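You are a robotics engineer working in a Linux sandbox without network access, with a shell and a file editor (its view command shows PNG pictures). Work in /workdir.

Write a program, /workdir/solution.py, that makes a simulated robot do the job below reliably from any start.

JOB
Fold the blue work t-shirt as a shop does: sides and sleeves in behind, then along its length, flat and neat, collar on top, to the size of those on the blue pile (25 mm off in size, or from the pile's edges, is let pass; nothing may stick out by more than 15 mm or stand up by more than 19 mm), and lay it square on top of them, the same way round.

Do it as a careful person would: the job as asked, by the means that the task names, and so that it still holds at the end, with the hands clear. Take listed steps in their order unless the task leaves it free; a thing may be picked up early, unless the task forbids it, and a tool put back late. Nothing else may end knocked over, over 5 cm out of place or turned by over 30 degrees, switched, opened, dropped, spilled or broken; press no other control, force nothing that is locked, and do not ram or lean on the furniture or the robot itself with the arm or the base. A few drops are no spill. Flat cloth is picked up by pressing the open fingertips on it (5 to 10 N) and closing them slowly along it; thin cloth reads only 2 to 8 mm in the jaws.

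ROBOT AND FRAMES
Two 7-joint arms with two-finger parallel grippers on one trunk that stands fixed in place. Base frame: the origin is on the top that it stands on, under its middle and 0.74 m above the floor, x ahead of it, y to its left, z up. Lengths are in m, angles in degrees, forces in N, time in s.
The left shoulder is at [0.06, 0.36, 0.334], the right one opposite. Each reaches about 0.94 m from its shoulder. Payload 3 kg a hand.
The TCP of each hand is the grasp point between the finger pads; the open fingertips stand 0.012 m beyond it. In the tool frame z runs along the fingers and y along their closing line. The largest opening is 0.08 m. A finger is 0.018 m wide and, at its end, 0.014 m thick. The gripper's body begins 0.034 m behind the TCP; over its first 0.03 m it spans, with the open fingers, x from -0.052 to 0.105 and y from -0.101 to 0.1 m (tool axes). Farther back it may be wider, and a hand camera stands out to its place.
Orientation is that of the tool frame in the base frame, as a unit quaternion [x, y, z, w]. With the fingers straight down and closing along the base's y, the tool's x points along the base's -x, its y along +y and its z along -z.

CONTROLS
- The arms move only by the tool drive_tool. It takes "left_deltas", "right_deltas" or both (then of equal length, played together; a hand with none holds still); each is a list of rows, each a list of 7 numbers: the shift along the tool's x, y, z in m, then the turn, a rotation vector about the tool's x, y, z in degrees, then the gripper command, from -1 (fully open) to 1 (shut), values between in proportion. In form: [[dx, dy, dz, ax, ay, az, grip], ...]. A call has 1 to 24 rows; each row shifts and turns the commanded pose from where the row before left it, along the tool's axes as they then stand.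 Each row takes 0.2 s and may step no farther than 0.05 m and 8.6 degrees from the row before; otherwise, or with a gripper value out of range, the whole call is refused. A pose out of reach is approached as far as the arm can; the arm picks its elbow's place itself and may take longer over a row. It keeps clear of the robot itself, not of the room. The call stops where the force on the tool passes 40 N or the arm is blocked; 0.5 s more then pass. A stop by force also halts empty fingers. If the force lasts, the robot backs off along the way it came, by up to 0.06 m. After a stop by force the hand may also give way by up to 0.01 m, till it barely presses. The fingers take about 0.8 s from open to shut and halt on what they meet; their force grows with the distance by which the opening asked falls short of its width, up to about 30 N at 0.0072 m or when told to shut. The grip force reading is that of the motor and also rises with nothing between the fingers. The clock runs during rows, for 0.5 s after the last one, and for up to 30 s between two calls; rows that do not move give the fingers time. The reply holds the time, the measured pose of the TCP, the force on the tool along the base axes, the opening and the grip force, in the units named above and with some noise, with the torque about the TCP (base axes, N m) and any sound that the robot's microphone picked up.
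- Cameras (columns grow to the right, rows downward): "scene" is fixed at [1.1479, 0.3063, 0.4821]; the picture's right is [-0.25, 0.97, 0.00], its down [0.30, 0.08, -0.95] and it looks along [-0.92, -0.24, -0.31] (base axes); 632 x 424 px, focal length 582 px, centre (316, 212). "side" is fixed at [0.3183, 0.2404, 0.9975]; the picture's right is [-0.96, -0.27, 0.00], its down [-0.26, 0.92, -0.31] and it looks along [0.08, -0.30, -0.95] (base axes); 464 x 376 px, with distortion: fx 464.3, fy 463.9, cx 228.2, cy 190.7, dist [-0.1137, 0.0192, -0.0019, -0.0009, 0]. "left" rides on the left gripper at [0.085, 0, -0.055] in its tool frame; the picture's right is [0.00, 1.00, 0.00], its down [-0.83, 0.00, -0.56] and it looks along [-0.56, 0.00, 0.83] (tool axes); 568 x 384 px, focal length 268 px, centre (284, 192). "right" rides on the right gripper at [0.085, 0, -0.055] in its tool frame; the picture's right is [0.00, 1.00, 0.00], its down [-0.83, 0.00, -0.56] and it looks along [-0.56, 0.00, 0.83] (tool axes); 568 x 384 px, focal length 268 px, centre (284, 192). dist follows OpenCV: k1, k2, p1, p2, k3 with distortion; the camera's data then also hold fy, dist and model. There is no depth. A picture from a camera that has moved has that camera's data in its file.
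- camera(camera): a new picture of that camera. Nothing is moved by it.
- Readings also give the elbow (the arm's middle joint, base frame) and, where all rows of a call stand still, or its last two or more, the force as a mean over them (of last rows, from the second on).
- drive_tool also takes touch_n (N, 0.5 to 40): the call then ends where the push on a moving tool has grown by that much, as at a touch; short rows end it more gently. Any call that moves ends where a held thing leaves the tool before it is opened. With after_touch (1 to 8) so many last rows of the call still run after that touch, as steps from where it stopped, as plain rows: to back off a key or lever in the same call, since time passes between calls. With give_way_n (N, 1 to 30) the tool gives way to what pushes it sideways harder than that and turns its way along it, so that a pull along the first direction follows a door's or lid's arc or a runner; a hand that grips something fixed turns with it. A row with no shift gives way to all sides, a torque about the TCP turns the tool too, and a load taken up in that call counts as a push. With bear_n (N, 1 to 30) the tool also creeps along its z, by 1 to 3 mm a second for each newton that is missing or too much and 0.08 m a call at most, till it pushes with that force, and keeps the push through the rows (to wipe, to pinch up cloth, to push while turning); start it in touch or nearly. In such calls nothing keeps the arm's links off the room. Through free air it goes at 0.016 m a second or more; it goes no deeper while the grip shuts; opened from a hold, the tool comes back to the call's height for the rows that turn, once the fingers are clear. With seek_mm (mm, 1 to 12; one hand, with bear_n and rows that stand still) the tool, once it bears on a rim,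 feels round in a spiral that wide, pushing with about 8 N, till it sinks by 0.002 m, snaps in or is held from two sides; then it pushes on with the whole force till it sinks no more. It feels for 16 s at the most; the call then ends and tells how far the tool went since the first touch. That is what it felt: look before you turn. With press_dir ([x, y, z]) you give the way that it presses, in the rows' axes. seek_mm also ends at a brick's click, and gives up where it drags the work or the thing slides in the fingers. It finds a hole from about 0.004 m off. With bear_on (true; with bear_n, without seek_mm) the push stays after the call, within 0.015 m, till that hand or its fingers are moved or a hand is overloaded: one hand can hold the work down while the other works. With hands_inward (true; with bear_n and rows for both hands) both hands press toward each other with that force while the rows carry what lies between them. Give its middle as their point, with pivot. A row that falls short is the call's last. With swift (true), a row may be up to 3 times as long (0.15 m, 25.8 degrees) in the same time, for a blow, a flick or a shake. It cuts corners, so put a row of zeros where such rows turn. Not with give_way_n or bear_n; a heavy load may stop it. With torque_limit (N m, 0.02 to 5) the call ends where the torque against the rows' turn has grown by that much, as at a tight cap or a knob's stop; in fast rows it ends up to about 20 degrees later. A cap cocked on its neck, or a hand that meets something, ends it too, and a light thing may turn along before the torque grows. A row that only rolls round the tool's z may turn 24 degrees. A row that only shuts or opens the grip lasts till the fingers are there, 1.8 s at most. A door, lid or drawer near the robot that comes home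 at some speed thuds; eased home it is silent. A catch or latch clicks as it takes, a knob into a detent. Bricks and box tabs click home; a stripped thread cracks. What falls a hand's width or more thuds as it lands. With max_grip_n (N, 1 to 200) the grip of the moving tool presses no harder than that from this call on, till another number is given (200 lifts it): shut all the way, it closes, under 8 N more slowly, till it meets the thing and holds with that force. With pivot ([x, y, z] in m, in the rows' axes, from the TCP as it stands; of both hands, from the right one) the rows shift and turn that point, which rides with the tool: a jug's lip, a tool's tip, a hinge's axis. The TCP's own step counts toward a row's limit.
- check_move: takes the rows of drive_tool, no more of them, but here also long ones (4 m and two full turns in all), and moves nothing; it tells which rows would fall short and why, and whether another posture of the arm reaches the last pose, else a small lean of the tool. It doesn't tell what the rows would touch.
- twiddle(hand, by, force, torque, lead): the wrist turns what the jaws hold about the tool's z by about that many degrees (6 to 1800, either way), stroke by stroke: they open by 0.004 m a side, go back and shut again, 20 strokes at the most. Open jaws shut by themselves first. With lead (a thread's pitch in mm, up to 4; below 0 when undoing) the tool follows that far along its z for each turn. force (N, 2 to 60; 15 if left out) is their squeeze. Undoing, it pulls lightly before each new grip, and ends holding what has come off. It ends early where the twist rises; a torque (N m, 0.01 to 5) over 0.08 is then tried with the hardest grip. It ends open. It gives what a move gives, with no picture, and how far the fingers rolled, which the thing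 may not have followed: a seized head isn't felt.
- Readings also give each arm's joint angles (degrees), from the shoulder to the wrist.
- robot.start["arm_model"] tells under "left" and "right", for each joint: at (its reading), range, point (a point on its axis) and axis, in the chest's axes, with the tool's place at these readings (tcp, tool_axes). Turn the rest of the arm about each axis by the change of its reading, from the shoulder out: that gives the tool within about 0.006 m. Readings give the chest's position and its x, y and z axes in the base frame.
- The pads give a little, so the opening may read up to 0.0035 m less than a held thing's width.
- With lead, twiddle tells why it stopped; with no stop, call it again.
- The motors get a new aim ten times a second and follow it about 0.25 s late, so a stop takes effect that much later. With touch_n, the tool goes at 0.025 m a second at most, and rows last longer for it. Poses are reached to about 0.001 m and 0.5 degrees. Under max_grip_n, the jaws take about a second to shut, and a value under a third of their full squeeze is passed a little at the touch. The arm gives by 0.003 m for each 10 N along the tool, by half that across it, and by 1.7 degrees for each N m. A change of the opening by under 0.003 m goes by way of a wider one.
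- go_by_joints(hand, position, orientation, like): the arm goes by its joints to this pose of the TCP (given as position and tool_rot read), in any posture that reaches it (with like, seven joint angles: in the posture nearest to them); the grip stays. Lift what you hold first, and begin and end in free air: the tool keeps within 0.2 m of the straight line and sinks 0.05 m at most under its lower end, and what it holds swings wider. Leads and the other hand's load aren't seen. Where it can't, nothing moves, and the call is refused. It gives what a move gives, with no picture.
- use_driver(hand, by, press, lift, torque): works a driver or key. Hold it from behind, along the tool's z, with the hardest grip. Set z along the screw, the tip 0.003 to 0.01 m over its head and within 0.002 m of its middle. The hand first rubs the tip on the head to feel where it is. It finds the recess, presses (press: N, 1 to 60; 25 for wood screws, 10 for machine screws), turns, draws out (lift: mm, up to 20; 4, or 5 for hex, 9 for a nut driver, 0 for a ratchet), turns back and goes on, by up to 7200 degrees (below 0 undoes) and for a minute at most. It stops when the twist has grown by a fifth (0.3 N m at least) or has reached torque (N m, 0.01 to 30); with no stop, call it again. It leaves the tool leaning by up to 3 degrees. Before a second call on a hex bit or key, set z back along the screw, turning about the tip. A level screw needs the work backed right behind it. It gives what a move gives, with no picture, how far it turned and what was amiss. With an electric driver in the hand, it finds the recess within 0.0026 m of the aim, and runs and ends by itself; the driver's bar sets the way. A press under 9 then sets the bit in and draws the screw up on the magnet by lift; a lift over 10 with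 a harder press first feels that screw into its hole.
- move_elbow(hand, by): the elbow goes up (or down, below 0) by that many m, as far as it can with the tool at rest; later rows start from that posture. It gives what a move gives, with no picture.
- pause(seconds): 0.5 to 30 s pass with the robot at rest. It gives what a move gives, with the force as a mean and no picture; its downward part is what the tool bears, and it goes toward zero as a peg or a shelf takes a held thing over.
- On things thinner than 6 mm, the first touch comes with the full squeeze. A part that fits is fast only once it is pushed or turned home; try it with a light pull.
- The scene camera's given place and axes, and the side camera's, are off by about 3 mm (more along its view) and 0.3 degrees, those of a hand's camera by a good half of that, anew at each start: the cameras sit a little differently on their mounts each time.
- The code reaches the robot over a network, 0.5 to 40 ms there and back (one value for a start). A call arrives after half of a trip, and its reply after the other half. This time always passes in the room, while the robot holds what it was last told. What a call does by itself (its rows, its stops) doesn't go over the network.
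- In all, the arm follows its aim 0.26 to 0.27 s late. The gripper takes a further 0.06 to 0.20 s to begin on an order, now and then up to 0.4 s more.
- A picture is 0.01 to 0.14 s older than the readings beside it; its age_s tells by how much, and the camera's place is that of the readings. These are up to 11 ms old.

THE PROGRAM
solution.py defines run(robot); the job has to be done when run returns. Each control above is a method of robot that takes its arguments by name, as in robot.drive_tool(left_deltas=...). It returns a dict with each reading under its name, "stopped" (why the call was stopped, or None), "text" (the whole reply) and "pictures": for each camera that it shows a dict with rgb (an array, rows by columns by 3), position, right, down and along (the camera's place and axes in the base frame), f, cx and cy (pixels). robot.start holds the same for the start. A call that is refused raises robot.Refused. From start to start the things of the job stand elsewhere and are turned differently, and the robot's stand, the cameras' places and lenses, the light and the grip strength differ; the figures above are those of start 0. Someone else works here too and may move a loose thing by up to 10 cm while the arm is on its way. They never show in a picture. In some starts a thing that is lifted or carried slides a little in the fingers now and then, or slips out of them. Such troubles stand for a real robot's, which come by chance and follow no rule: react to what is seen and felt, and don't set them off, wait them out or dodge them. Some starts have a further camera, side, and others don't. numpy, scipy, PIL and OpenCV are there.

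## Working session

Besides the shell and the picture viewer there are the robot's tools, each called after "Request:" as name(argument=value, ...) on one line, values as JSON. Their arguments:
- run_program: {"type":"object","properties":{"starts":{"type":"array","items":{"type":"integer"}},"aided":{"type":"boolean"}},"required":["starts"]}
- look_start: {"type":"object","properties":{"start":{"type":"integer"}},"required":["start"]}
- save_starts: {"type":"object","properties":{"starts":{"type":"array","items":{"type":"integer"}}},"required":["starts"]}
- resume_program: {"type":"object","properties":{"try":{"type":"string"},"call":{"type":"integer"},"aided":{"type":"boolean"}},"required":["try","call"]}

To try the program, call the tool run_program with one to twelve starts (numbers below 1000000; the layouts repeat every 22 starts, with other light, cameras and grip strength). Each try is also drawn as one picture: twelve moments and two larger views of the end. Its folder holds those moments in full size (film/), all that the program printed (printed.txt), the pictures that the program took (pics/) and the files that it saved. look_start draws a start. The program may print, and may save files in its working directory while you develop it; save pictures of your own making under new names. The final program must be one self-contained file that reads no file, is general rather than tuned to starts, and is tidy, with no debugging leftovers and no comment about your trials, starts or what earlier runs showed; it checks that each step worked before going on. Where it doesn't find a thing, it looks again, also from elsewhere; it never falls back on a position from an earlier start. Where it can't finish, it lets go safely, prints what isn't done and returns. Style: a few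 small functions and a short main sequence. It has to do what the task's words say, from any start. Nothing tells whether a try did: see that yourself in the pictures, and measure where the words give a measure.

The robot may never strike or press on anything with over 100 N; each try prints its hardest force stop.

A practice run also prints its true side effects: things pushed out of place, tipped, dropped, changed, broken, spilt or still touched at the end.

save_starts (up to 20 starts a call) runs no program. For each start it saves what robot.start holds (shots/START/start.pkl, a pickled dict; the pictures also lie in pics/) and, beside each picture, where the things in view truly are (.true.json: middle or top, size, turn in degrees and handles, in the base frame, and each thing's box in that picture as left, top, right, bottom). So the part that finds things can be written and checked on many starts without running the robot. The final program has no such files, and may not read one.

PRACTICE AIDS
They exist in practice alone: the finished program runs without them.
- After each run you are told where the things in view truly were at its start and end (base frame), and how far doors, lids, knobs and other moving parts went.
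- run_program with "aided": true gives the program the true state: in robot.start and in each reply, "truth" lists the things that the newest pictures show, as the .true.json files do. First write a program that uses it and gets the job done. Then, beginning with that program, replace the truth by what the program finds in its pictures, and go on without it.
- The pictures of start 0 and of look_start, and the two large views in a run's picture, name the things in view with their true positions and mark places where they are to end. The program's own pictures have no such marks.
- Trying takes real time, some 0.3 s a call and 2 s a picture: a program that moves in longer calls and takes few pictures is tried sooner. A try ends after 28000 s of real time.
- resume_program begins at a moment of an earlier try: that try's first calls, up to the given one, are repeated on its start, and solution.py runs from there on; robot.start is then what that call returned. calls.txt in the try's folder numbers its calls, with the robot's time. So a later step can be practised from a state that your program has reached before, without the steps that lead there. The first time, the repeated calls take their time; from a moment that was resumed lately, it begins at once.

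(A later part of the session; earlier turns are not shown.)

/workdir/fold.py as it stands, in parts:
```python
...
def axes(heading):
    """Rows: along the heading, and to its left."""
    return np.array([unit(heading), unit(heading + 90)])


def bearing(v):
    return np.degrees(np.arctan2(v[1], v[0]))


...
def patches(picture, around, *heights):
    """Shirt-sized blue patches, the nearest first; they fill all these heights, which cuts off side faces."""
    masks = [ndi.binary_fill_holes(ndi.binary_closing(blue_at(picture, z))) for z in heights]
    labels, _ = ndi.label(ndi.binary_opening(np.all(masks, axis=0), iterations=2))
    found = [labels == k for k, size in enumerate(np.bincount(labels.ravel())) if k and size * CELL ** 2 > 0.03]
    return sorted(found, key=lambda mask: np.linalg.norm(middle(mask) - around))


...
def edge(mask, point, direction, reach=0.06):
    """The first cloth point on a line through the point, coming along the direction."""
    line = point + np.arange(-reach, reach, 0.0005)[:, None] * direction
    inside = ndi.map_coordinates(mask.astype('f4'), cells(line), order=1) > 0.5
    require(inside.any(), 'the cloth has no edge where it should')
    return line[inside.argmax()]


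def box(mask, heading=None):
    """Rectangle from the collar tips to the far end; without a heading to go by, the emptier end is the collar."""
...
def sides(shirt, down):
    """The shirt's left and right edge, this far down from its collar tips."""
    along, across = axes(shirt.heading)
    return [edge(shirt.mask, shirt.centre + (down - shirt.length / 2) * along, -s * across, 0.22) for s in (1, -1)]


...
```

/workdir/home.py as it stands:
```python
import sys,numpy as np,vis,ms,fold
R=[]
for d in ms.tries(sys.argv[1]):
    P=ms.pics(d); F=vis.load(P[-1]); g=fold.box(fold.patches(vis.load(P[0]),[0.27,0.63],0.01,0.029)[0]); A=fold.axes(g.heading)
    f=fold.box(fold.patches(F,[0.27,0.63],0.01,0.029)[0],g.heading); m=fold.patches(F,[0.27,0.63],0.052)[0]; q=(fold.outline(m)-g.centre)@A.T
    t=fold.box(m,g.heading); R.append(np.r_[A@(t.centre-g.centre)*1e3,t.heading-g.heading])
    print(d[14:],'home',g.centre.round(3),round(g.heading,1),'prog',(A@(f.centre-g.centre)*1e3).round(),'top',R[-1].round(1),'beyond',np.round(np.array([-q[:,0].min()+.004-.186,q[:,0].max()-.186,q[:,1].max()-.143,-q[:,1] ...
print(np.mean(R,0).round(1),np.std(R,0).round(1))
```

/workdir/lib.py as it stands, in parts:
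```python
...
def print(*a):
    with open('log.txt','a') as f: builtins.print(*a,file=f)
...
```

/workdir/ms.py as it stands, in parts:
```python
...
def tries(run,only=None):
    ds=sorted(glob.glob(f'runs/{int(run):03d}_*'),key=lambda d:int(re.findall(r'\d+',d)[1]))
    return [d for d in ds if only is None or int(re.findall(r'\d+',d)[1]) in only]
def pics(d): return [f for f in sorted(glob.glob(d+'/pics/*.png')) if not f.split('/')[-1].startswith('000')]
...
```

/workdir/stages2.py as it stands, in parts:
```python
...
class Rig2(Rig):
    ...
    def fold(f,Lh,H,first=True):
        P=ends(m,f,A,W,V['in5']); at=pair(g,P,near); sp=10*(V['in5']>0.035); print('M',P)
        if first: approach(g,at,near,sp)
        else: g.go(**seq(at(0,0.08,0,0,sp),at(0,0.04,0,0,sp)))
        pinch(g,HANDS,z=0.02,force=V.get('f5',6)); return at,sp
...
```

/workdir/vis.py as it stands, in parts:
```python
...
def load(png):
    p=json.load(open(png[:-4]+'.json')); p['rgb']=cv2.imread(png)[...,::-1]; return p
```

View /workdir/pics/s1.png

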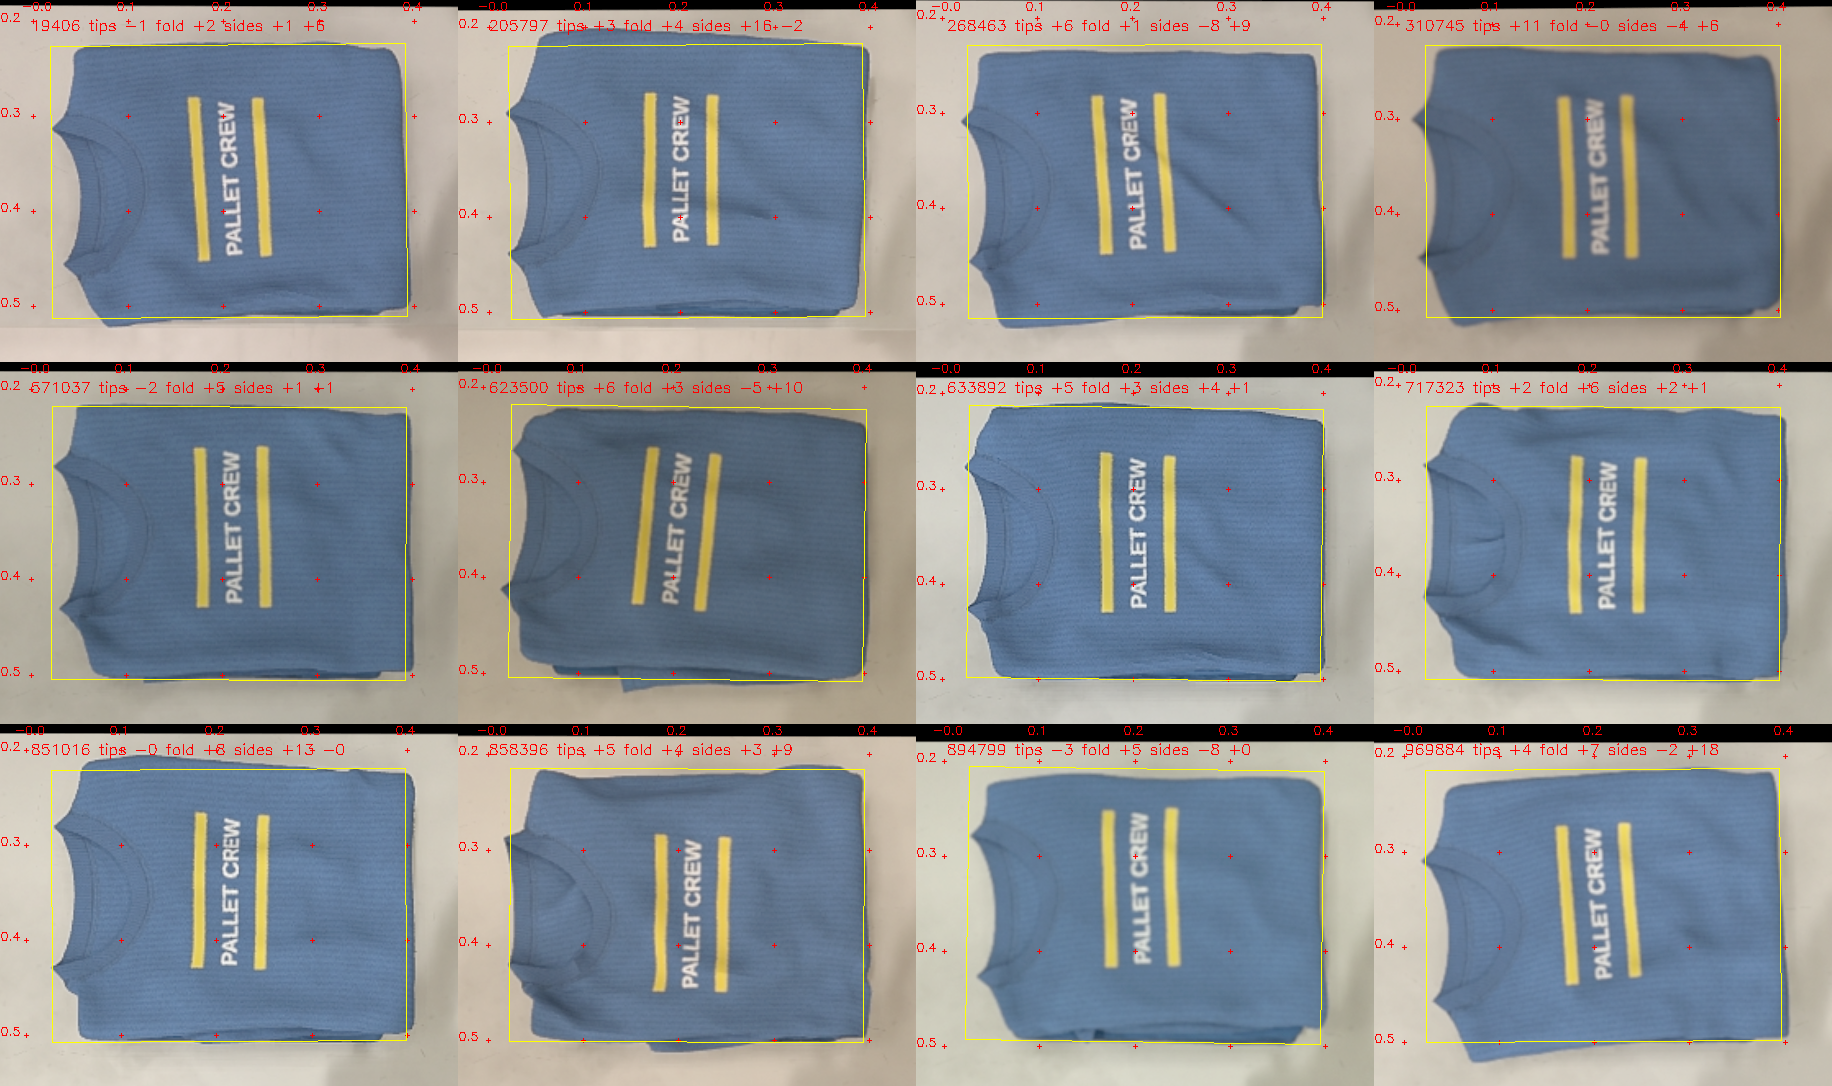

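View /workdir/pics/s3.png

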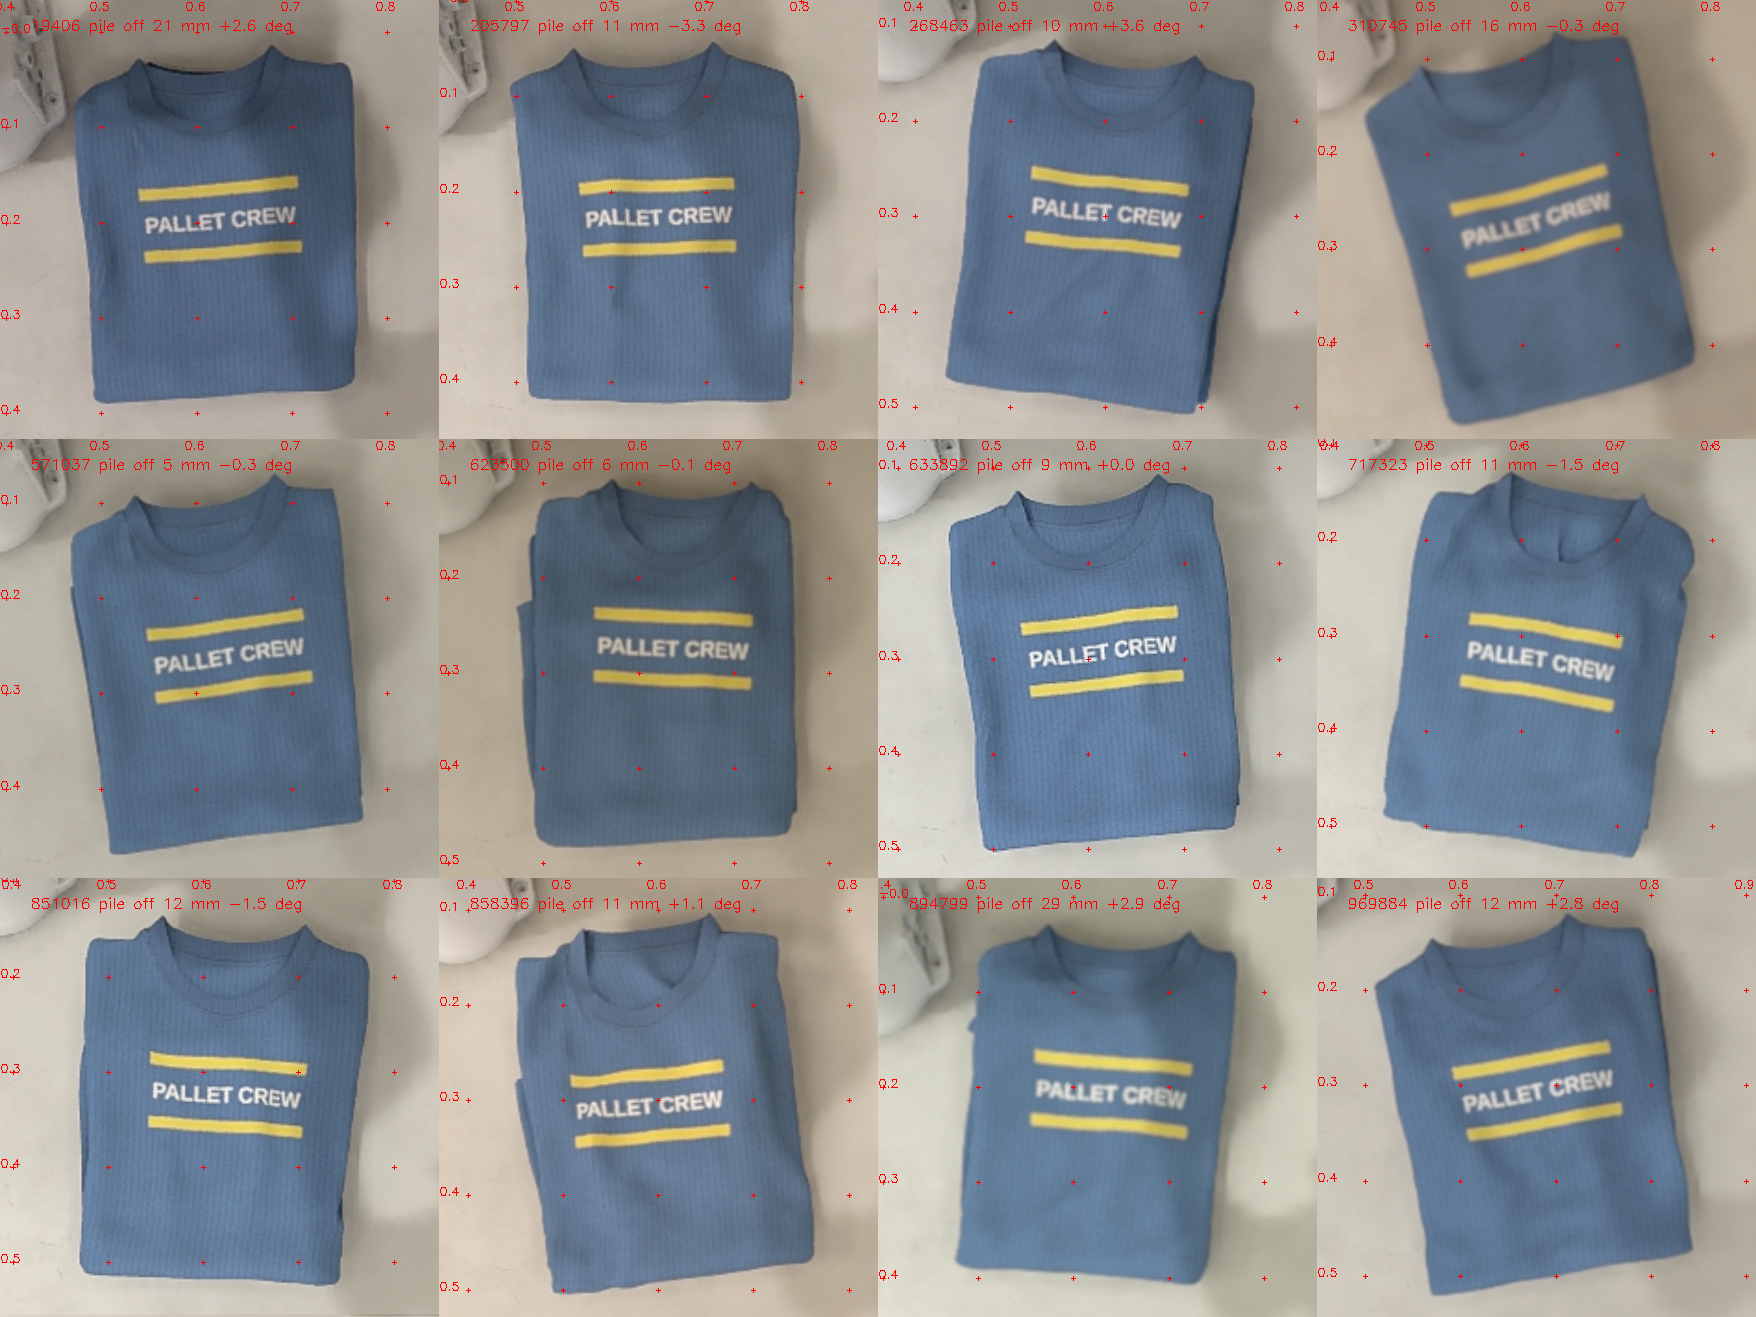

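View /workdir/pics/s2.png

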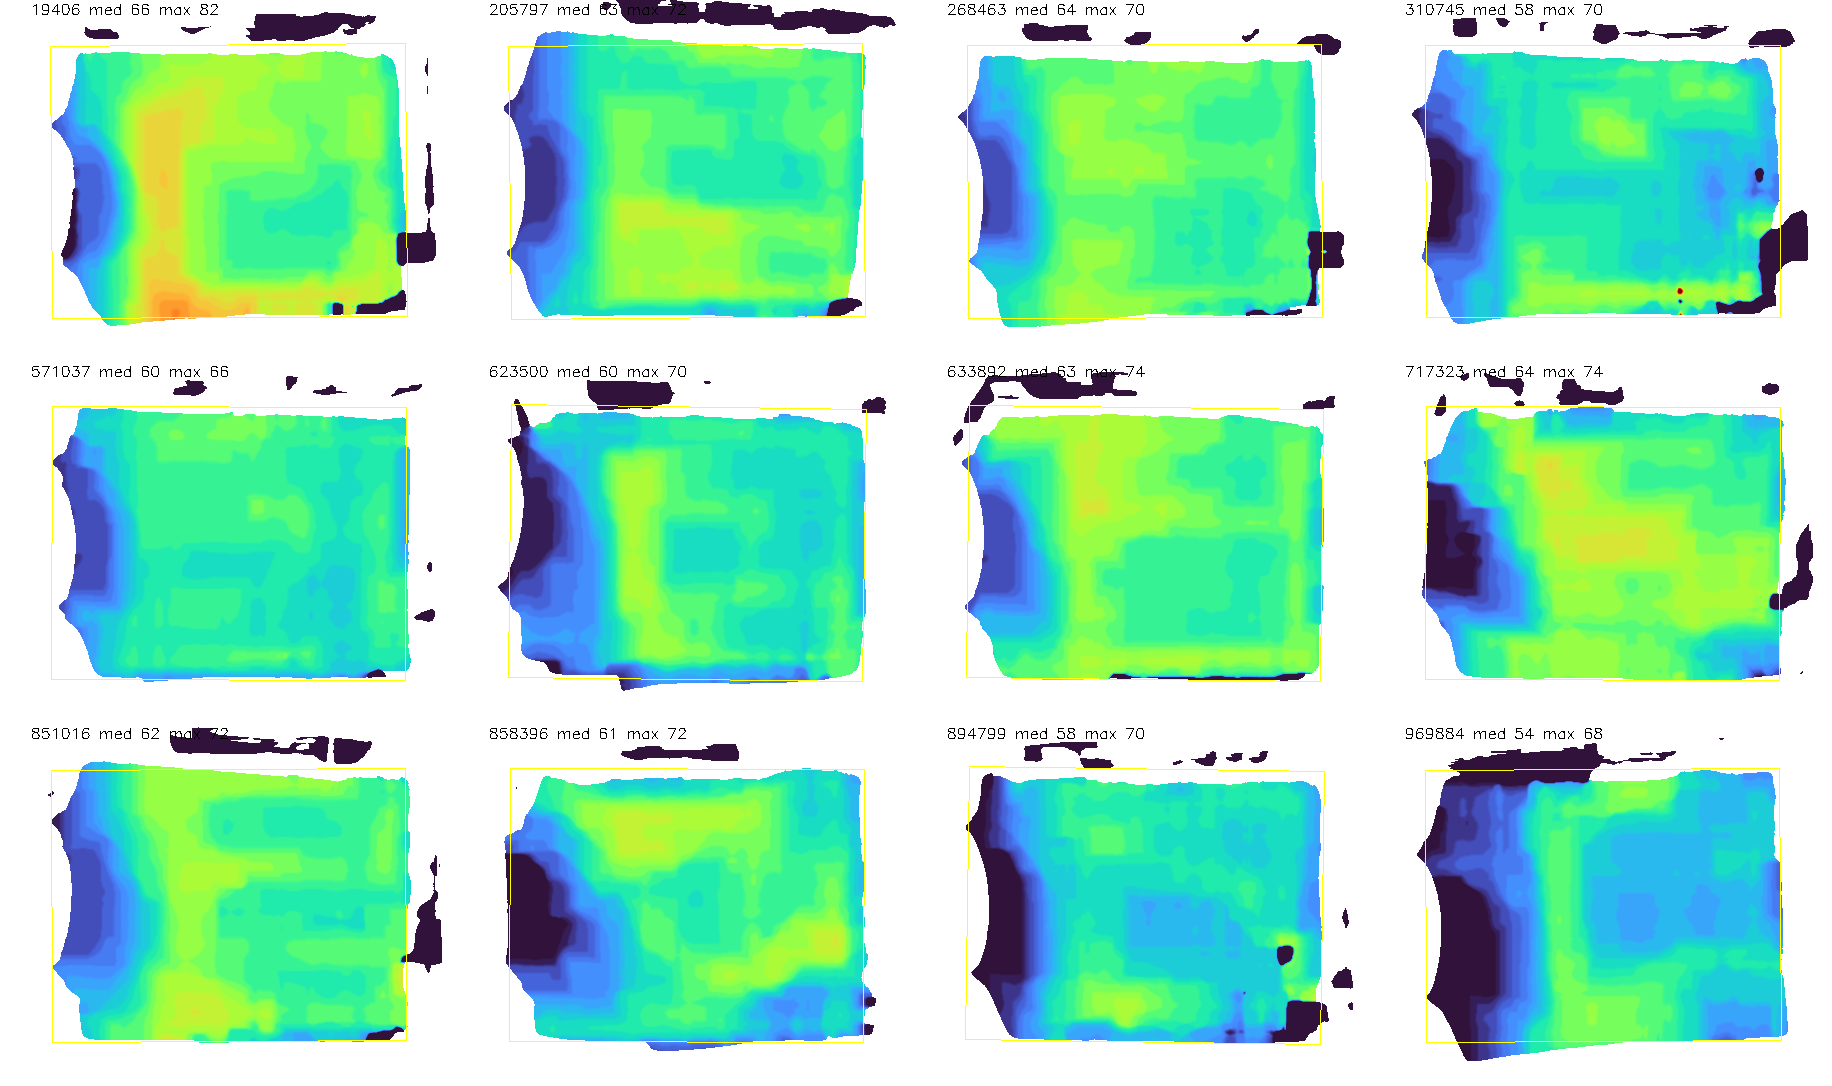

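```bash
cd /workdir && cat > reg.py <<'E'
import sys,re,json,cv2,numpy as np,vis,ms,fold
np.set_printoptions(precision=2,suppress=True,linewidth=200)
X=[];Y=[];N=[]
w=lambda a:(a+180)%360-180
for run in map(int,sys.argv[1:]):
  for d in ms.tries(run):
    s=d.split('start')[1]; P=[f for f in ms.pics(d) if 'scene' not in f]; pos=[np.array(json.load(open(f[:-4]+'.json'))['position']) for f in P]
    k=[i for i in range(len(P)-1) if np.linalg.norm(pos[i+1]-pos[i]-[0,0.1,0])<0.006 and abs(pos[i][1]-0.15)<0.01]
    if not k: continue
    k=k[0]; R,Lf,pk,pl=[vis.load(P[i]) for i in (k,k+1,k-1,k-2)]
    slab=fold.box(fold.patches(pl,[0.37,0.2],0.01,0.029)[0],90); b=fold.box(fold.patches(pk,fold.WORK,0.01)[0],90)
    m=fold.patches(R,slab.centre,0.052)[0]&fold.patches(Lf,slab.centre,0.052)[0]
    A=fold.axes(slab.heading); f=slab._replace(mask=m,length=0.372)
    def mid(b,ref,ts): return np.mean([np.mean(fold.sides(b,t),0) for t in ts],0)
    S,F=(0.08,0.10,0.12),(0.29,0.31,0.33)
    ps,pf=mid(b,b,S),mid(b,b,F); fs,ff=(mid(f,f,S)-slab.centre)@A[1],(mid(f,f,F)-slab.centre)@A[1]
    def end(b):
        al,ac=fold.axes(b.heading); e=[fold.edge(b.mask,b.centre+al*b.length/2+t*ac,-al) for t in (-.1,.1)]; return w(fold.bearing(e[1]-e[0])-90-slab.heading)
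    B=fold.axes(b.heading)
    x=[b.heading-slab.heading,fold.bearing(pf-ps)-b.heading,end(b)-(b.heading-slab.heading),(b.centre-slab.centre)@A[1]*1e3,(b.width-0.28)*1e3,(pf-b.centre)@B[1]*1e3]
    y=[fs*1e3,ff*1e3,end(f)]; X.append(x);Y.append(y);N.append(s); print(f'{s:>7}',np.array(x),np.array(y))
X,Y=np.array(X),np.array(Y); print('mean',Y.mean(0),'std',Y.std(0)); print('corr\n',np.corrcoef(X.T,Y.T)[:6,6:].T, np.corrcoef(Y.T))
for cols in ([0],[0,1],[0,2],[0,3],[0,1,2],[0,1,2,3],[0,1,2,3,4,5]):
    M=np.c_[np.ones(len(X)),X[:,cols]]; c=np.linalg.lstsq(M,Y,rcond=None)[0]; h=np.diag(M@np.linalg.pinv(M)); r=(Y-M@c)/(1-h)[:,None]
    print(cols,'shoulder',c[:,0],'fold',c[:,1],'loo rms',np.sqrt((r**2).mean(0)))
E
python reg.py 34 35 36
```

```text
  42089 [ 1.98  0.55 -1.86 -5.64  0.99  0.25] [ 2.75 -2.83 -2.  ]
  45326 [-1.57 -0.36 -0.29  0.78  6.7  -0.75] [ 9.25  0.42 -1.86]
  95295 [-0.01  0.09 -1.72 -6.54 -3.63 -0.75] [ 4.75 -2.75 -2.29]
 443671 [ 2.23 -1.07 -1.72 -3.14  3.43 -2.25] [ 2.92 -1.58  0.43]
 494053 [ 1.64 -1.05 -0.43  0.35  5.2  -3.67] [ 0.92 -3.92  1.86]
 517023 [-3.64  0.11 -0.57  6.67 10.1   0.42] [-0.58  2.58  2.43]
 528012 [  2.87   0.7   -4.29 -14.37   5.74   0.25] [ 6.25 -1.25 -4.86]
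 563145 [ 0.18 -0.36 -3.15  2.32 -1.64 -1.25] [ 6.25  1.08 -4.  ]
 613638 [ 1.79 -0.73 -0.43 -8.65 -8.81 -2.25] [ 6.33 -4.   -0.86]
 764808 [  2.     0.14  -1.86 -13.25  -3.44  -0.42] [-3.75 -3.25  0.57]
 846716 [-0.6  -1.14 -1.29 -2.34 20.92 -3.08] [-2.92  0.83  0.43]
  24034 [-0.66  0.98 -1.15 -7.55  2.93 -2.25] [ 3.17  4.83 -2.29]
  30340 [  2.44  -0.36  -2.15 -10.45  -0.83  -3.75] [-5.58 -4.5   0.29]
 143395 [ 1.31 -2.   -1.43  5.35 -3.44 -4.67] [ 4.25 -5.58 -0.29]
 196894 [  1.37  -0.64  -1.72 -13.63  -1.19  -2.08] [ 2.08 -0.92 -0.86]
 223983 [ 0.98 -0.95 -1.43 -3.56 -3.93 -2.58] [-2.33 -2.75  1.72]
 381242 [ 2.57 -0.14 -3.43 -2.18  7.39 -3.25] [-1.67 -4.42 -0.29]
 483927 [-1.44  0.02 -0.72 -4.9  17.71 -1.17] [-11.92   3.08   5.85]
 628129 [-0.18  0.14 -0.43 -4.97 -2.01 -3.08] [-4.33 -3.58  0.43]
 639680 [ 1.76 -0.16 -1.15 -1.37 -7.57 -2.42] [ 3.58 -4.83 -2.29]
 702221 [  1.24  -0.55  -2.   -12.36  -0.46  -2.08] [-2.25 -1.92 -0.14]
 839245 [-0.09  0.32 -0.86 -6.85  2.5  -0.58] [ 5.75 -1.08 -1.58]
 901688 [  2.47   0.23  -1.43 -10.7   -9.4   -0.67] [ 3.58 -4.75 -2.86]
  19406 [ 1.67 -0.07 -1.    6.56  7.08  0.5 ] [-2.17  0.75  2.43]
 205797 [-2.02  0.14 -1.29  0.8   7.34 -0.08] [ 9.75  1.83 -2.72]
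 268463 [ 3.91 -0.27 -1.29 -2.66 -2.45 -1.75] [-6.83 -3.92  2.58]
 310745 [  3.45  -0.73  -0.72 -11.88  -8.79  -0.5 ] [-1.42 -4.5   1.72]
 571037 [ 0.63 -0.59 -0.14 -3.73 -2.87 -0.42] [ 0.42 -1.42  0.72]
 623500 [  2.61  -1.45  -1.86 -12.62  -2.78  -1.17] [-1.5  -3.75  0.72]
 633892 [  1.15  -0.82  -1.15 -13.88   2.26  -1.92] [ 0.42 -2.5   0.57]
 717323 [ 0.08 -0.18 -2.72 -1.31  3.83 -1.58] [-0.25 -1.75 -0.43]
 851016 [-1.74  0.27 -1.43  3.34  5.41 -1.25] [ 7.58 -1.42  0.29]
 858396 [-2.7  -0.11 -1.72 -2.42  2.2  -0.67] [-4.92  2.67  3.01]
 894799 [ -2.13   0.52  -2.15 -14.33 -12.68  -0.5 ] [-3.92 -3.25  2.58]
 969884 [-1.64  0.2  -1.86  3.88  6.08  0.83] [-12.25  -0.75   3.15]
mean [ 0.33 -1.69  0.06] std [5.23 2.57 2.22]
corr
 [[ 0.01  0.02 -0.02  0.07 -0.15  0.01]
 [-0.68  0.36  0.09  0.3   0.63  0.38]
 [-0.22 -0.2   0.37  0.17  0.21  0.01]] [[ 1.   -0.   -0.8 ]
 [-0.    1.    0.09]
 [-0.8   0.09  1.  ]]
[0] shoulder [0.3  0.04] fold [-1.1  -0.94] loo rms [5.61 2.   2.32]
[0, 1] shoulder [0.34 0.06 0.21] fold [-0.96 -0.87  0.68] loo rms [5.72 2.05 2.28]
[0, 2] shoulder [ 0.19  0.03 -0.08] fold [-1.39 -0.96 -0.2 ] loo rms [5.8  2.06 2.26]
[0, 3] shoulder [0.59 0.15 0.08] fold [-1.06 -0.93  0.01] loo rms [5.72 2.14 2.39]
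[0, 1, 2] shoulder [ 0.28  0.06  0.19 -0.04] fold [-1.06 -0.88  0.65 -0.07] loo rms [5.91 2.13 2.26]
[0, 1, 2, 3] shoulder [ 0.6   0.2   0.39 -0.08  0.09] fold [-0.95 -0.83  0.73 -0.08  0.03] loo rms [6.04 2.25 2.35]
[0, 1, 2, 3, 4, 5] shoulder [ 0.89 -0.01  0.32 -0.29  0.15 -0.17 -0.02] fold [-0.9  -0.59  0.41  0.11 -0.03  0.18  0.35] loo rms [6.49 1.96 2.59]
```

```bash
cd /workdir && cmp fold_036.py solution.py && python - <<'E'
import random,glob,re
used={int(re.findall(r'\d+',d)[1]) for d in glob.glob('/workdir/runs/*_start*')}
random.seed()
out=[]
for l in (15,14,4,8,11,21,18,3,7,10,16,1):
    while True:
        n=random.randrange(1000,1000000)
        if n%22==l and n not in used: out.append(n); break
print(out)
E
```

```text
[673765, 649520, 342016, 228082, 205271, 282721, 585086, 827687, 499055, 853720, 583698, 479645]
```

Request:
run_program(starts=[673765,649520,342016,228082,205271,282721,585086,827687,499055,853720,583698,479645])

```text
start 673765: the program ran to its end; ended at 294 s after 129 calls; force stops 0; side effects: none; picture: runs/037_start673765/film.png
truly, at the start (base frame, m): blue work t-shirt middle [0.366, 0.063, 0.016], its own corners (two of the hem, then the upper outer ends) [[0.366, -0.201, 0.002], [0.395, 0.251, 0.002], [0.435, 0.244, 0.029], [0.244, -0.098, 0.001]], the middle of its top edge [0.19, 0.182, 0.002], 45% lying open; folded work t-shirt middle [0.227, 0.6, 0.029], turned 83.0 degrees
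truly, at the end (base frame, m): blue work t-shirt middle [0.243, 0.624, 0.05], its own corners (two of the hem, then the upper outer ends) [[0.101, 0.614, 0.043], [0.139, 0.716, 0.044], [0.154, 0.566, 0.05], [0.172, 0.682, 0.056]], the middle of its top edge [0.064, 0.65, 0.041], 30% lying open

start 649520: the program ran to its end; ended at 297 s after 127 calls; force stops 0; side effects: none; picture: runs/037_start649520/film.png
truly, at the start (base frame, m): blue work t-shirt middle [0.356, 0.118, 0.016], its own corners (two of the hem, then the upper outer ends) [[0.35, -0.146, 0.002], [0.389, 0.305, 0.002], [0.429, 0.298, 0.029], [0.23, -0.041, 0.001]], the middle of its top edge [0.182, 0.241, 0.002], 45% lying open; folded work t-shirt middle [0.303, 0.689, 0.029], turned 97.0 degrees; folded work t-shirt middle [0.289, 0.676, 0.009], turned 95.0 degrees
truly, at the end (base frame, m): blue work t-shirt middle [0.321, 0.696, 0.05], its own corners (two of the hem, then the upper outer ends) [[0.204, 0.648, 0.048], [0.206, 0.723, 0.048], [0.248, 0.626, 0.061], [0.241, 0.755, 0.056]], the middle of its top edge [0.134, 0.677, 0.041], 29% lying open

start 342016: the program ran to its end; ended at 296 s after 127 calls; force stops 0; side effects: none; picture: runs/037_start342016/film.png
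truly, at the start (base frame, m): blue work t-shirt middle [0.348, 0.133, 0.016], its own corners (two of the hem, then the upper outer ends) [[0.319, -0.129, 0.002], [0.399, 0.317, 0.002], [0.438, 0.306, 0.029], [0.209, -0.014, 0.001]], the middle of its top edge [0.187, 0.271, 0.002], 45% lying open; folded work t-shirt middle [0.314, 0.7, 0.029], turned 82.0 degrees; folded work t-shirt middle [0.298, 0.701, 0.009], turned 79.0 degrees
truly, at the end (base frame, m): blue work t-shirt middle [0.331, 0.693, 0.051], its own corners (two of the hem, then the upper outer ends) [[0.215, 0.677, 0.051], [0.226, 0.746, 0.044], [0.251, 0.632, 0.06], [0.263, 0.768, 0.063]], the middle of its top edge [0.146, 0.736, 0.041], 29% lying open

start 228082: the program ran to its end; ended at 302 s after 127 calls; force stops 0; side effects: none; picture: runs/037_start228082/film.png
truly, at the start (base frame, m): blue work t-shirt middle [0.357, 0.101, 0.016], its own corners (two of the hem, then the upper outer ends) [[0.377, -0.162, 0.002], [0.372, 0.29, 0.002], [0.412, 0.287, 0.029], [0.248, -0.069, 0.001]], the middle of its top edge [0.172, 0.206, 0.002], 45% lying open; folded work t-shirt middle [0.289, 0.683, 0.029], turned 87.0 degrees; folded work t-shirt middle [0.273, 0.684, 0.009], turned 84.0 degrees
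truly, at the end (base frame, m): blue work t-shirt middle [0.306, 0.681, 0.052], its own corners (two of the hem, then the upper outer ends) [[0.171, 0.634, 0.045], [0.177, 0.717, 0.046], [0.242, 0.621, 0.057], [0.247, 0.749, 0.058]], the middle of its top edge [0.12, 0.707, 0.041], 28% lying open

start 205271: the program ran to its end; ended at 294 s after 129 calls; force stops 0; side effects: none; picture: runs/037_start205271/film.png
truly, at the start (base frame, m): blue work t-shirt middle [0.338, 0.137, 0.016], its own corners (two of the hem, then the upper outer ends) [[0.342, -0.127, 0.002], [0.364, 0.325, 0.002], [0.405, 0.319, 0.029], [0.219, -0.027, 0.001]], the middle of its top edge [0.16, 0.253, 0.002], 45% lying open; folded work t-shirt middle [0.202, 0.625, 0.029], turned 92.0 degrees; folded work t-shirt middle [0.185, 0.619, 0.009], turned 89.0 degrees
truly, at the end (base frame, m): blue work t-shirt middle [0.215, 0.638, 0.05], its own corners (two of the hem, then the upper outer ends) [[0.121, 0.599, 0.044], [0.094, 0.693, 0.046], [0.157, 0.595, 0.061], [0.131, 0.681, 0.06]], the middle of its top edge [0.024, 0.628, 0.041], 30% lying open

start 282721: the program ran to its end; ended at 298 s after 127 calls; force stops 0; side effects: none; picture: runs/037_start282721/film.png
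truly, at the start (base frame, m): blue work t-shirt middle [0.377, 0.165, 0.016], its own corners (two of the hem, then the upper outer ends) [[0.432, -0.094, 0.002], [0.367, 0.354, 0.002], [0.407, 0.356, 0.029], [0.292, -0.019, 0.001]], the middle of its top edge [0.18, 0.244, 0.002], 45% lying open; folded work t-shirt middle [0.287, 0.66, 0.029], turned 83.0 degrees; folded work t-shirt middle [0.27, 0.661, 0.009], turned 80.0 degrees
truly, at the end (base frame, m): blue work t-shirt middle [0.303, 0.659, 0.05], its own corners (two of the hem, then the upper outer ends) [[0.18, 0.634, 0.043], [0.196, 0.724, 0.045], [0.211, 0.608, 0.062], [0.244, 0.725, 0.058]], the middle of its top edge [0.112, 0.685, 0.041], 30% lying open

start 585086: the program ran to its end; ended at 296 s after 129 calls; force stops 0; side effects: none; picture: runs/037_start585086/film.png
truly, at the start (base frame, m): blue work t-shirt middle [0.363, 0.077, 0.016], its own corners (two of the hem, then the upper outer ends) [[0.437, -0.176, 0.002], [0.339, 0.266, 0.002], [0.38, 0.271, 0.029], [0.291, -0.112, 0.001]], the middle of its top edge [0.161, 0.142, 0.002], 45% lying open; folded work t-shirt middle [0.257, 0.614, 0.029], turned 102.0 degrees; folded work t-shirt middle [0.244, 0.6, 0.009], turned 99.0 degrees
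truly, at the end (base frame, m): blue work t-shirt middle [0.267, 0.623, 0.051], its own corners (two of the hem, then the upper outer ends) [[0.18, 0.454, 0.046], [0.139, 0.634, 0.047], [0.187, 0.529, 0.058], [0.201, 0.668, 0.053]], the middle of its top edge [0.097, 0.594, 0.041], 28% lying open

start 827687: the program ran to its end; ended at 293 s after 130 calls; force stops 0; side effects: none; picture: runs/037_start827687/film.png
truly, at the start (base frame, m): blue work t-shirt middle [0.351, 0.114, 0.016], its own corners (two of the hem, then the upper outer ends) [[0.356, -0.15, 0.002], [0.377, 0.302, 0.002], [0.417, 0.297, 0.029], [0.232, -0.05, 0.001]], the middle of its top edge [0.172, 0.229, 0.002], 45% lying open; folded work t-shirt middle [0.234, 0.637, 0.029], turned 100.0 degrees; folded work t-shirt middle [0.22, 0.622, 0.009], turned 98.0 degrees
truly, at the end (base frame, m): blue work t-shirt middle [0.264, 0.644, 0.051], its own corners (two of the hem, then the upper outer ends) [[0.159, 0.614, 0.047], [0.139, 0.644, 0.045], [0.218, 0.578, 0.05], [0.162, 0.688, 0.063]], the middle of its top edge [0.077, 0.609, 0.041], 29% lying open

start 499055: the program ran to its end; ended at 298 s after 129 calls; force stops 0; side effects: none; picture: runs/037_start499055/film.png
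truly, at the start (base frame, m): blue work t-shirt middle [0.356, 0.062, 0.016], its own corners (two of the hem, then the upper outer ends) [[0.352, -0.202, 0.002], [0.388, 0.249, 0.002], [0.428, 0.242, 0.029], [0.231, -0.097, 0.001]], the middle of its top edge [0.182, 0.184, 0.002], 45% lying open; folded work t-shirt middle [0.258, 0.623, 0.029], turned 105.0 degrees; folded work t-shirt middle [0.246, 0.613, 0.009], turned 102.0 degrees
truly, at the end (base frame, m): blue work t-shirt middle [0.27, 0.633, 0.05], its own corners (two of the hem, then the upper outer ends) [[0.154, 0.539, 0.043], [0.128, 0.665, 0.044], [0.222, 0.562, 0.05], [0.189, 0.672, 0.061]], the middle of its top edge [0.09, 0.594, 0.041], 29% lying open

start 853720: the program ran to its end; ended at 303 s after 127 calls; force stops 0; side effects: none; picture: runs/037_start853720/film.png
truly, at the start (base frame, m): blue work t-shirt middle [0.36, 0.021, 0.016], its own corners (two of the hem, then the upper outer ends) [[0.341, -0.243, 0.002], [0.402, 0.206, 0.002], [0.442, 0.196, 0.029], [0.226, -0.132, 0.001]], the middle of its top edge [0.192, 0.151, 0.002], 45% lying open; folded work t-shirt middle [0.257, 0.619, 0.029], turned 89.0 degrees
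truly, at the end (base frame, m): blue work t-shirt middle [0.276, 0.619, 0.05], its own corners (two of the hem, then the upper outer ends) [[0.158, 0.608, 0.047], [0.154, 0.683, 0.046], [0.203, 0.562, 0.053], [0.187, 0.681, 0.055]], the middle of its top edge [0.091, 0.621, 0.041], 29% lying open

start 583698: the program ran to its end; ended at 303 s after 127 calls; force stops 0; side effects: none; picture: runs/037_start583698/film.png
truly, at the start (base frame, m): blue work t-shirt middle [0.346, 0.065, 0.016], its own corners (two of the hem, then the upper outer ends) [[0.407, -0.192, 0.002], [0.331, 0.254, 0.002], [0.372, 0.257, 0.029], [0.265, -0.12, 0.001]], the middle of its top edge [0.147, 0.14, 0.002], 45% lying open; folded work t-shirt middle [0.317, 0.623, 0.029], turned 81.0 degrees; folded work t-shirt middle [0.301, 0.622, 0.009], turned 79.0 degrees
truly, at the end (base frame, m): blue work t-shirt middle [0.331, 0.624, 0.051], its own corners (two of the hem, then the upper outer ends) [[0.187, 0.578, 0.041], [0.217, 0.722, 0.043], [0.235, 0.621, 0.048], [0.274, 0.663, 0.054]], the middle of its top edge [0.156, 0.679, 0.041], 30% lying open

start 479645: the program ran to its end; ended at 286 s after 125 calls; force stops 0; side effects: none; picture: runs/037_start479645/film.png
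truly, at the start (base frame, m): blue work t-shirt middle [0.343, 0.13, 0.016], its own corners (two of the hem, then the upper outer ends) [[0.287, -0.128, 0.002], [0.412, 0.307, 0.002], [0.45, 0.292, 0.029], [0.19, -0.001, 0.001]], the middle of its top edge [0.197, 0.284, 0.002], 45% lying open; folded work t-shirt middle [0.267, 0.69, 0.029], turned 104.0 degrees; folded work t-shirt middle [0.255, 0.679, 0.009], turned 101.0 degrees
truly, at the end (base frame, m): blue work t-shirt middle [0.282, 0.692, 0.051], its own corners (two of the hem, then the upper outer ends) [[0.173, 0.628, 0.045], [0.155, 0.697, 0.046], [0.234, 0.625, 0.049], [0.187, 0.737, 0.063]], the middle of its top edge [0.098, 0.667, 0.041], 29% lying open
```

```bash
cd /workdir && for d in runs/037_*; do echo -n "$d: "; cat $d/printed.txt; echo; done; python judge.py 37; python home.py 37
```

```text
runs/037_start205271: 
runs/037_start228082: 
runs/037_start282721: 
runs/037_start342016: 
runs/037_start479645: 
runs/037_start499055: 
runs/037_start583698: 
runs/037_start585086: 
runs/037_start649520: 
runs/037_start673765: 
runs/037_start827687: 
runs/037_start853720: 
205271 packet 373x293 out 7 | beyond slab tips/fold/sides [-4  5  6 16] size 373x308 | top med 57 max 68 | pile off 20 mm +1.1
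228082 packet 372x273 out 6 | beyond slab tips/fold/sides [ 1  3 -8 -2] size 376x276 | top med 66 max 76 | pile off 11 mm +0.4
282721 packet 378x281 out 2 | beyond slab tips/fold/sides [ 5  4  7 -2] size 382x291 | top med 62 max 72 | pile off 12 mm -1.9
342016 packet 374x271 out 4 | beyond slab tips/fold/sides [ 0  3  4 -2] size 374x288 | top med 58 max 70 | pile off 9 mm -0.7
479645 packet 369x275 out 2 | beyond slab tips/fold/sides [ 2 -3  0  1] size 371x287 | top med 62 max 74 | pile off 9 mm -1.9
499055 packet 373x285 out 3 | beyond slab tips/fold/sides [-7  0  7  5] size 365x298 | top med 66 max 74 | pile off 15 mm -0.3
583698 packet 369x300 out 4 | beyond slab tips/fold/sides [-2  2 20  4] size 372x310 | top med 64 max 76 | pile off 10 mm -3.3
585086 packet 370x274 out 10 | beyond slab tips/fold/sides [-6 -4  0 11] size 363x297 | top med 60 max 70 | pile off 15 mm -0.1
649520 packet 376x277 out 2 | beyond slab tips/fold/sides [ 5  1  8 -3] size 378x292 | top med 60 max 72 | pile off 7 mm -2.8
673765 packet 368x288 out 9 | beyond slab tips/fold/sides [-3  1 13 -4] size 370x295 | top med 60 max 70 | pile off 28 mm -2.5
827687 packet 368x270 out 2 | beyond slab tips/fold/sides [ 2  6 -8  9] size 380x287 | top med 62 max 72 | pile off 7 mm +3.0
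853720 packet 378x279 out 2 | beyond slab tips/fold/sides [ 3  2 -3  1] size 378x283 | top med 62 max 70 | pile off 3 mm +1.2
205271 home [0.206 0.627] 1.9 prog [-15.  13.] top [-9.8 12.6  1. ] beyond [ 12. -11.  19.  -3.]
228082 home [0.294 0.684] -3.7 prog [-10.  -2.] top [-5.5 -2.1  0.2] beyond [ 8. -7. -8. -4.]
282721 home [0.288 0.66 ] -8.2 prog [-12.   2.] top [-7.2  2.  -1.9] beyond [10. -3.  8. -1.]
342016 home [0.314 0.698] -9.3 prog [-9. -3.] top [-3.7 -2.2 -0.5] beyond [ 5. -6. -6. -3.]
479645 home [0.268 0.692] 14.3 prog [-9. -0.] top [-4.1 -1.1 -2. ] beyond [ 5. -6.  1. -1.]
499055 home [0.262 0.623] 15.1 prog [-12.   8.] top [-7.2  7.  -0.6] beyond [  7. -10.  10.  -3.]
583698 home [0.317 0.618] -9.6 prog [-10.  -0.] top [-4.8  0.5 -3.2] beyond [ 4. -7. 13.  5.]
585086 home [0.265 0.613] 12.0 prog [-10.  12.] top [-4.8 10.7 -0.1] beyond [  0. -13.  11.  -1.]
649520 home [0.305 0.691] 7.7 prog [-5.  4.] top [ 0.3  4.5 -2.6] beyond [ 2.  4.  9. -6.]
673765 home [0.23  0.596] -7.0 prog [-10.  27.] top [-5.5 26.9 -2.6] beyond [  2.  -6.  34. -23.]
827687 home [0.239 0.635] 10.6 prog [5. 5.] top [9.8 4.4 3.1] beyond [-7.  9. -2. -1.]
853720 home [0.262 0.62 ] -0.8 prog [-2. -2.] top [ 2.  -1.4  1. ] beyond [ 2.  1. -2.  3.]
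[-3.4  5.1 -0.7] [5.  8.1 1.8]
```

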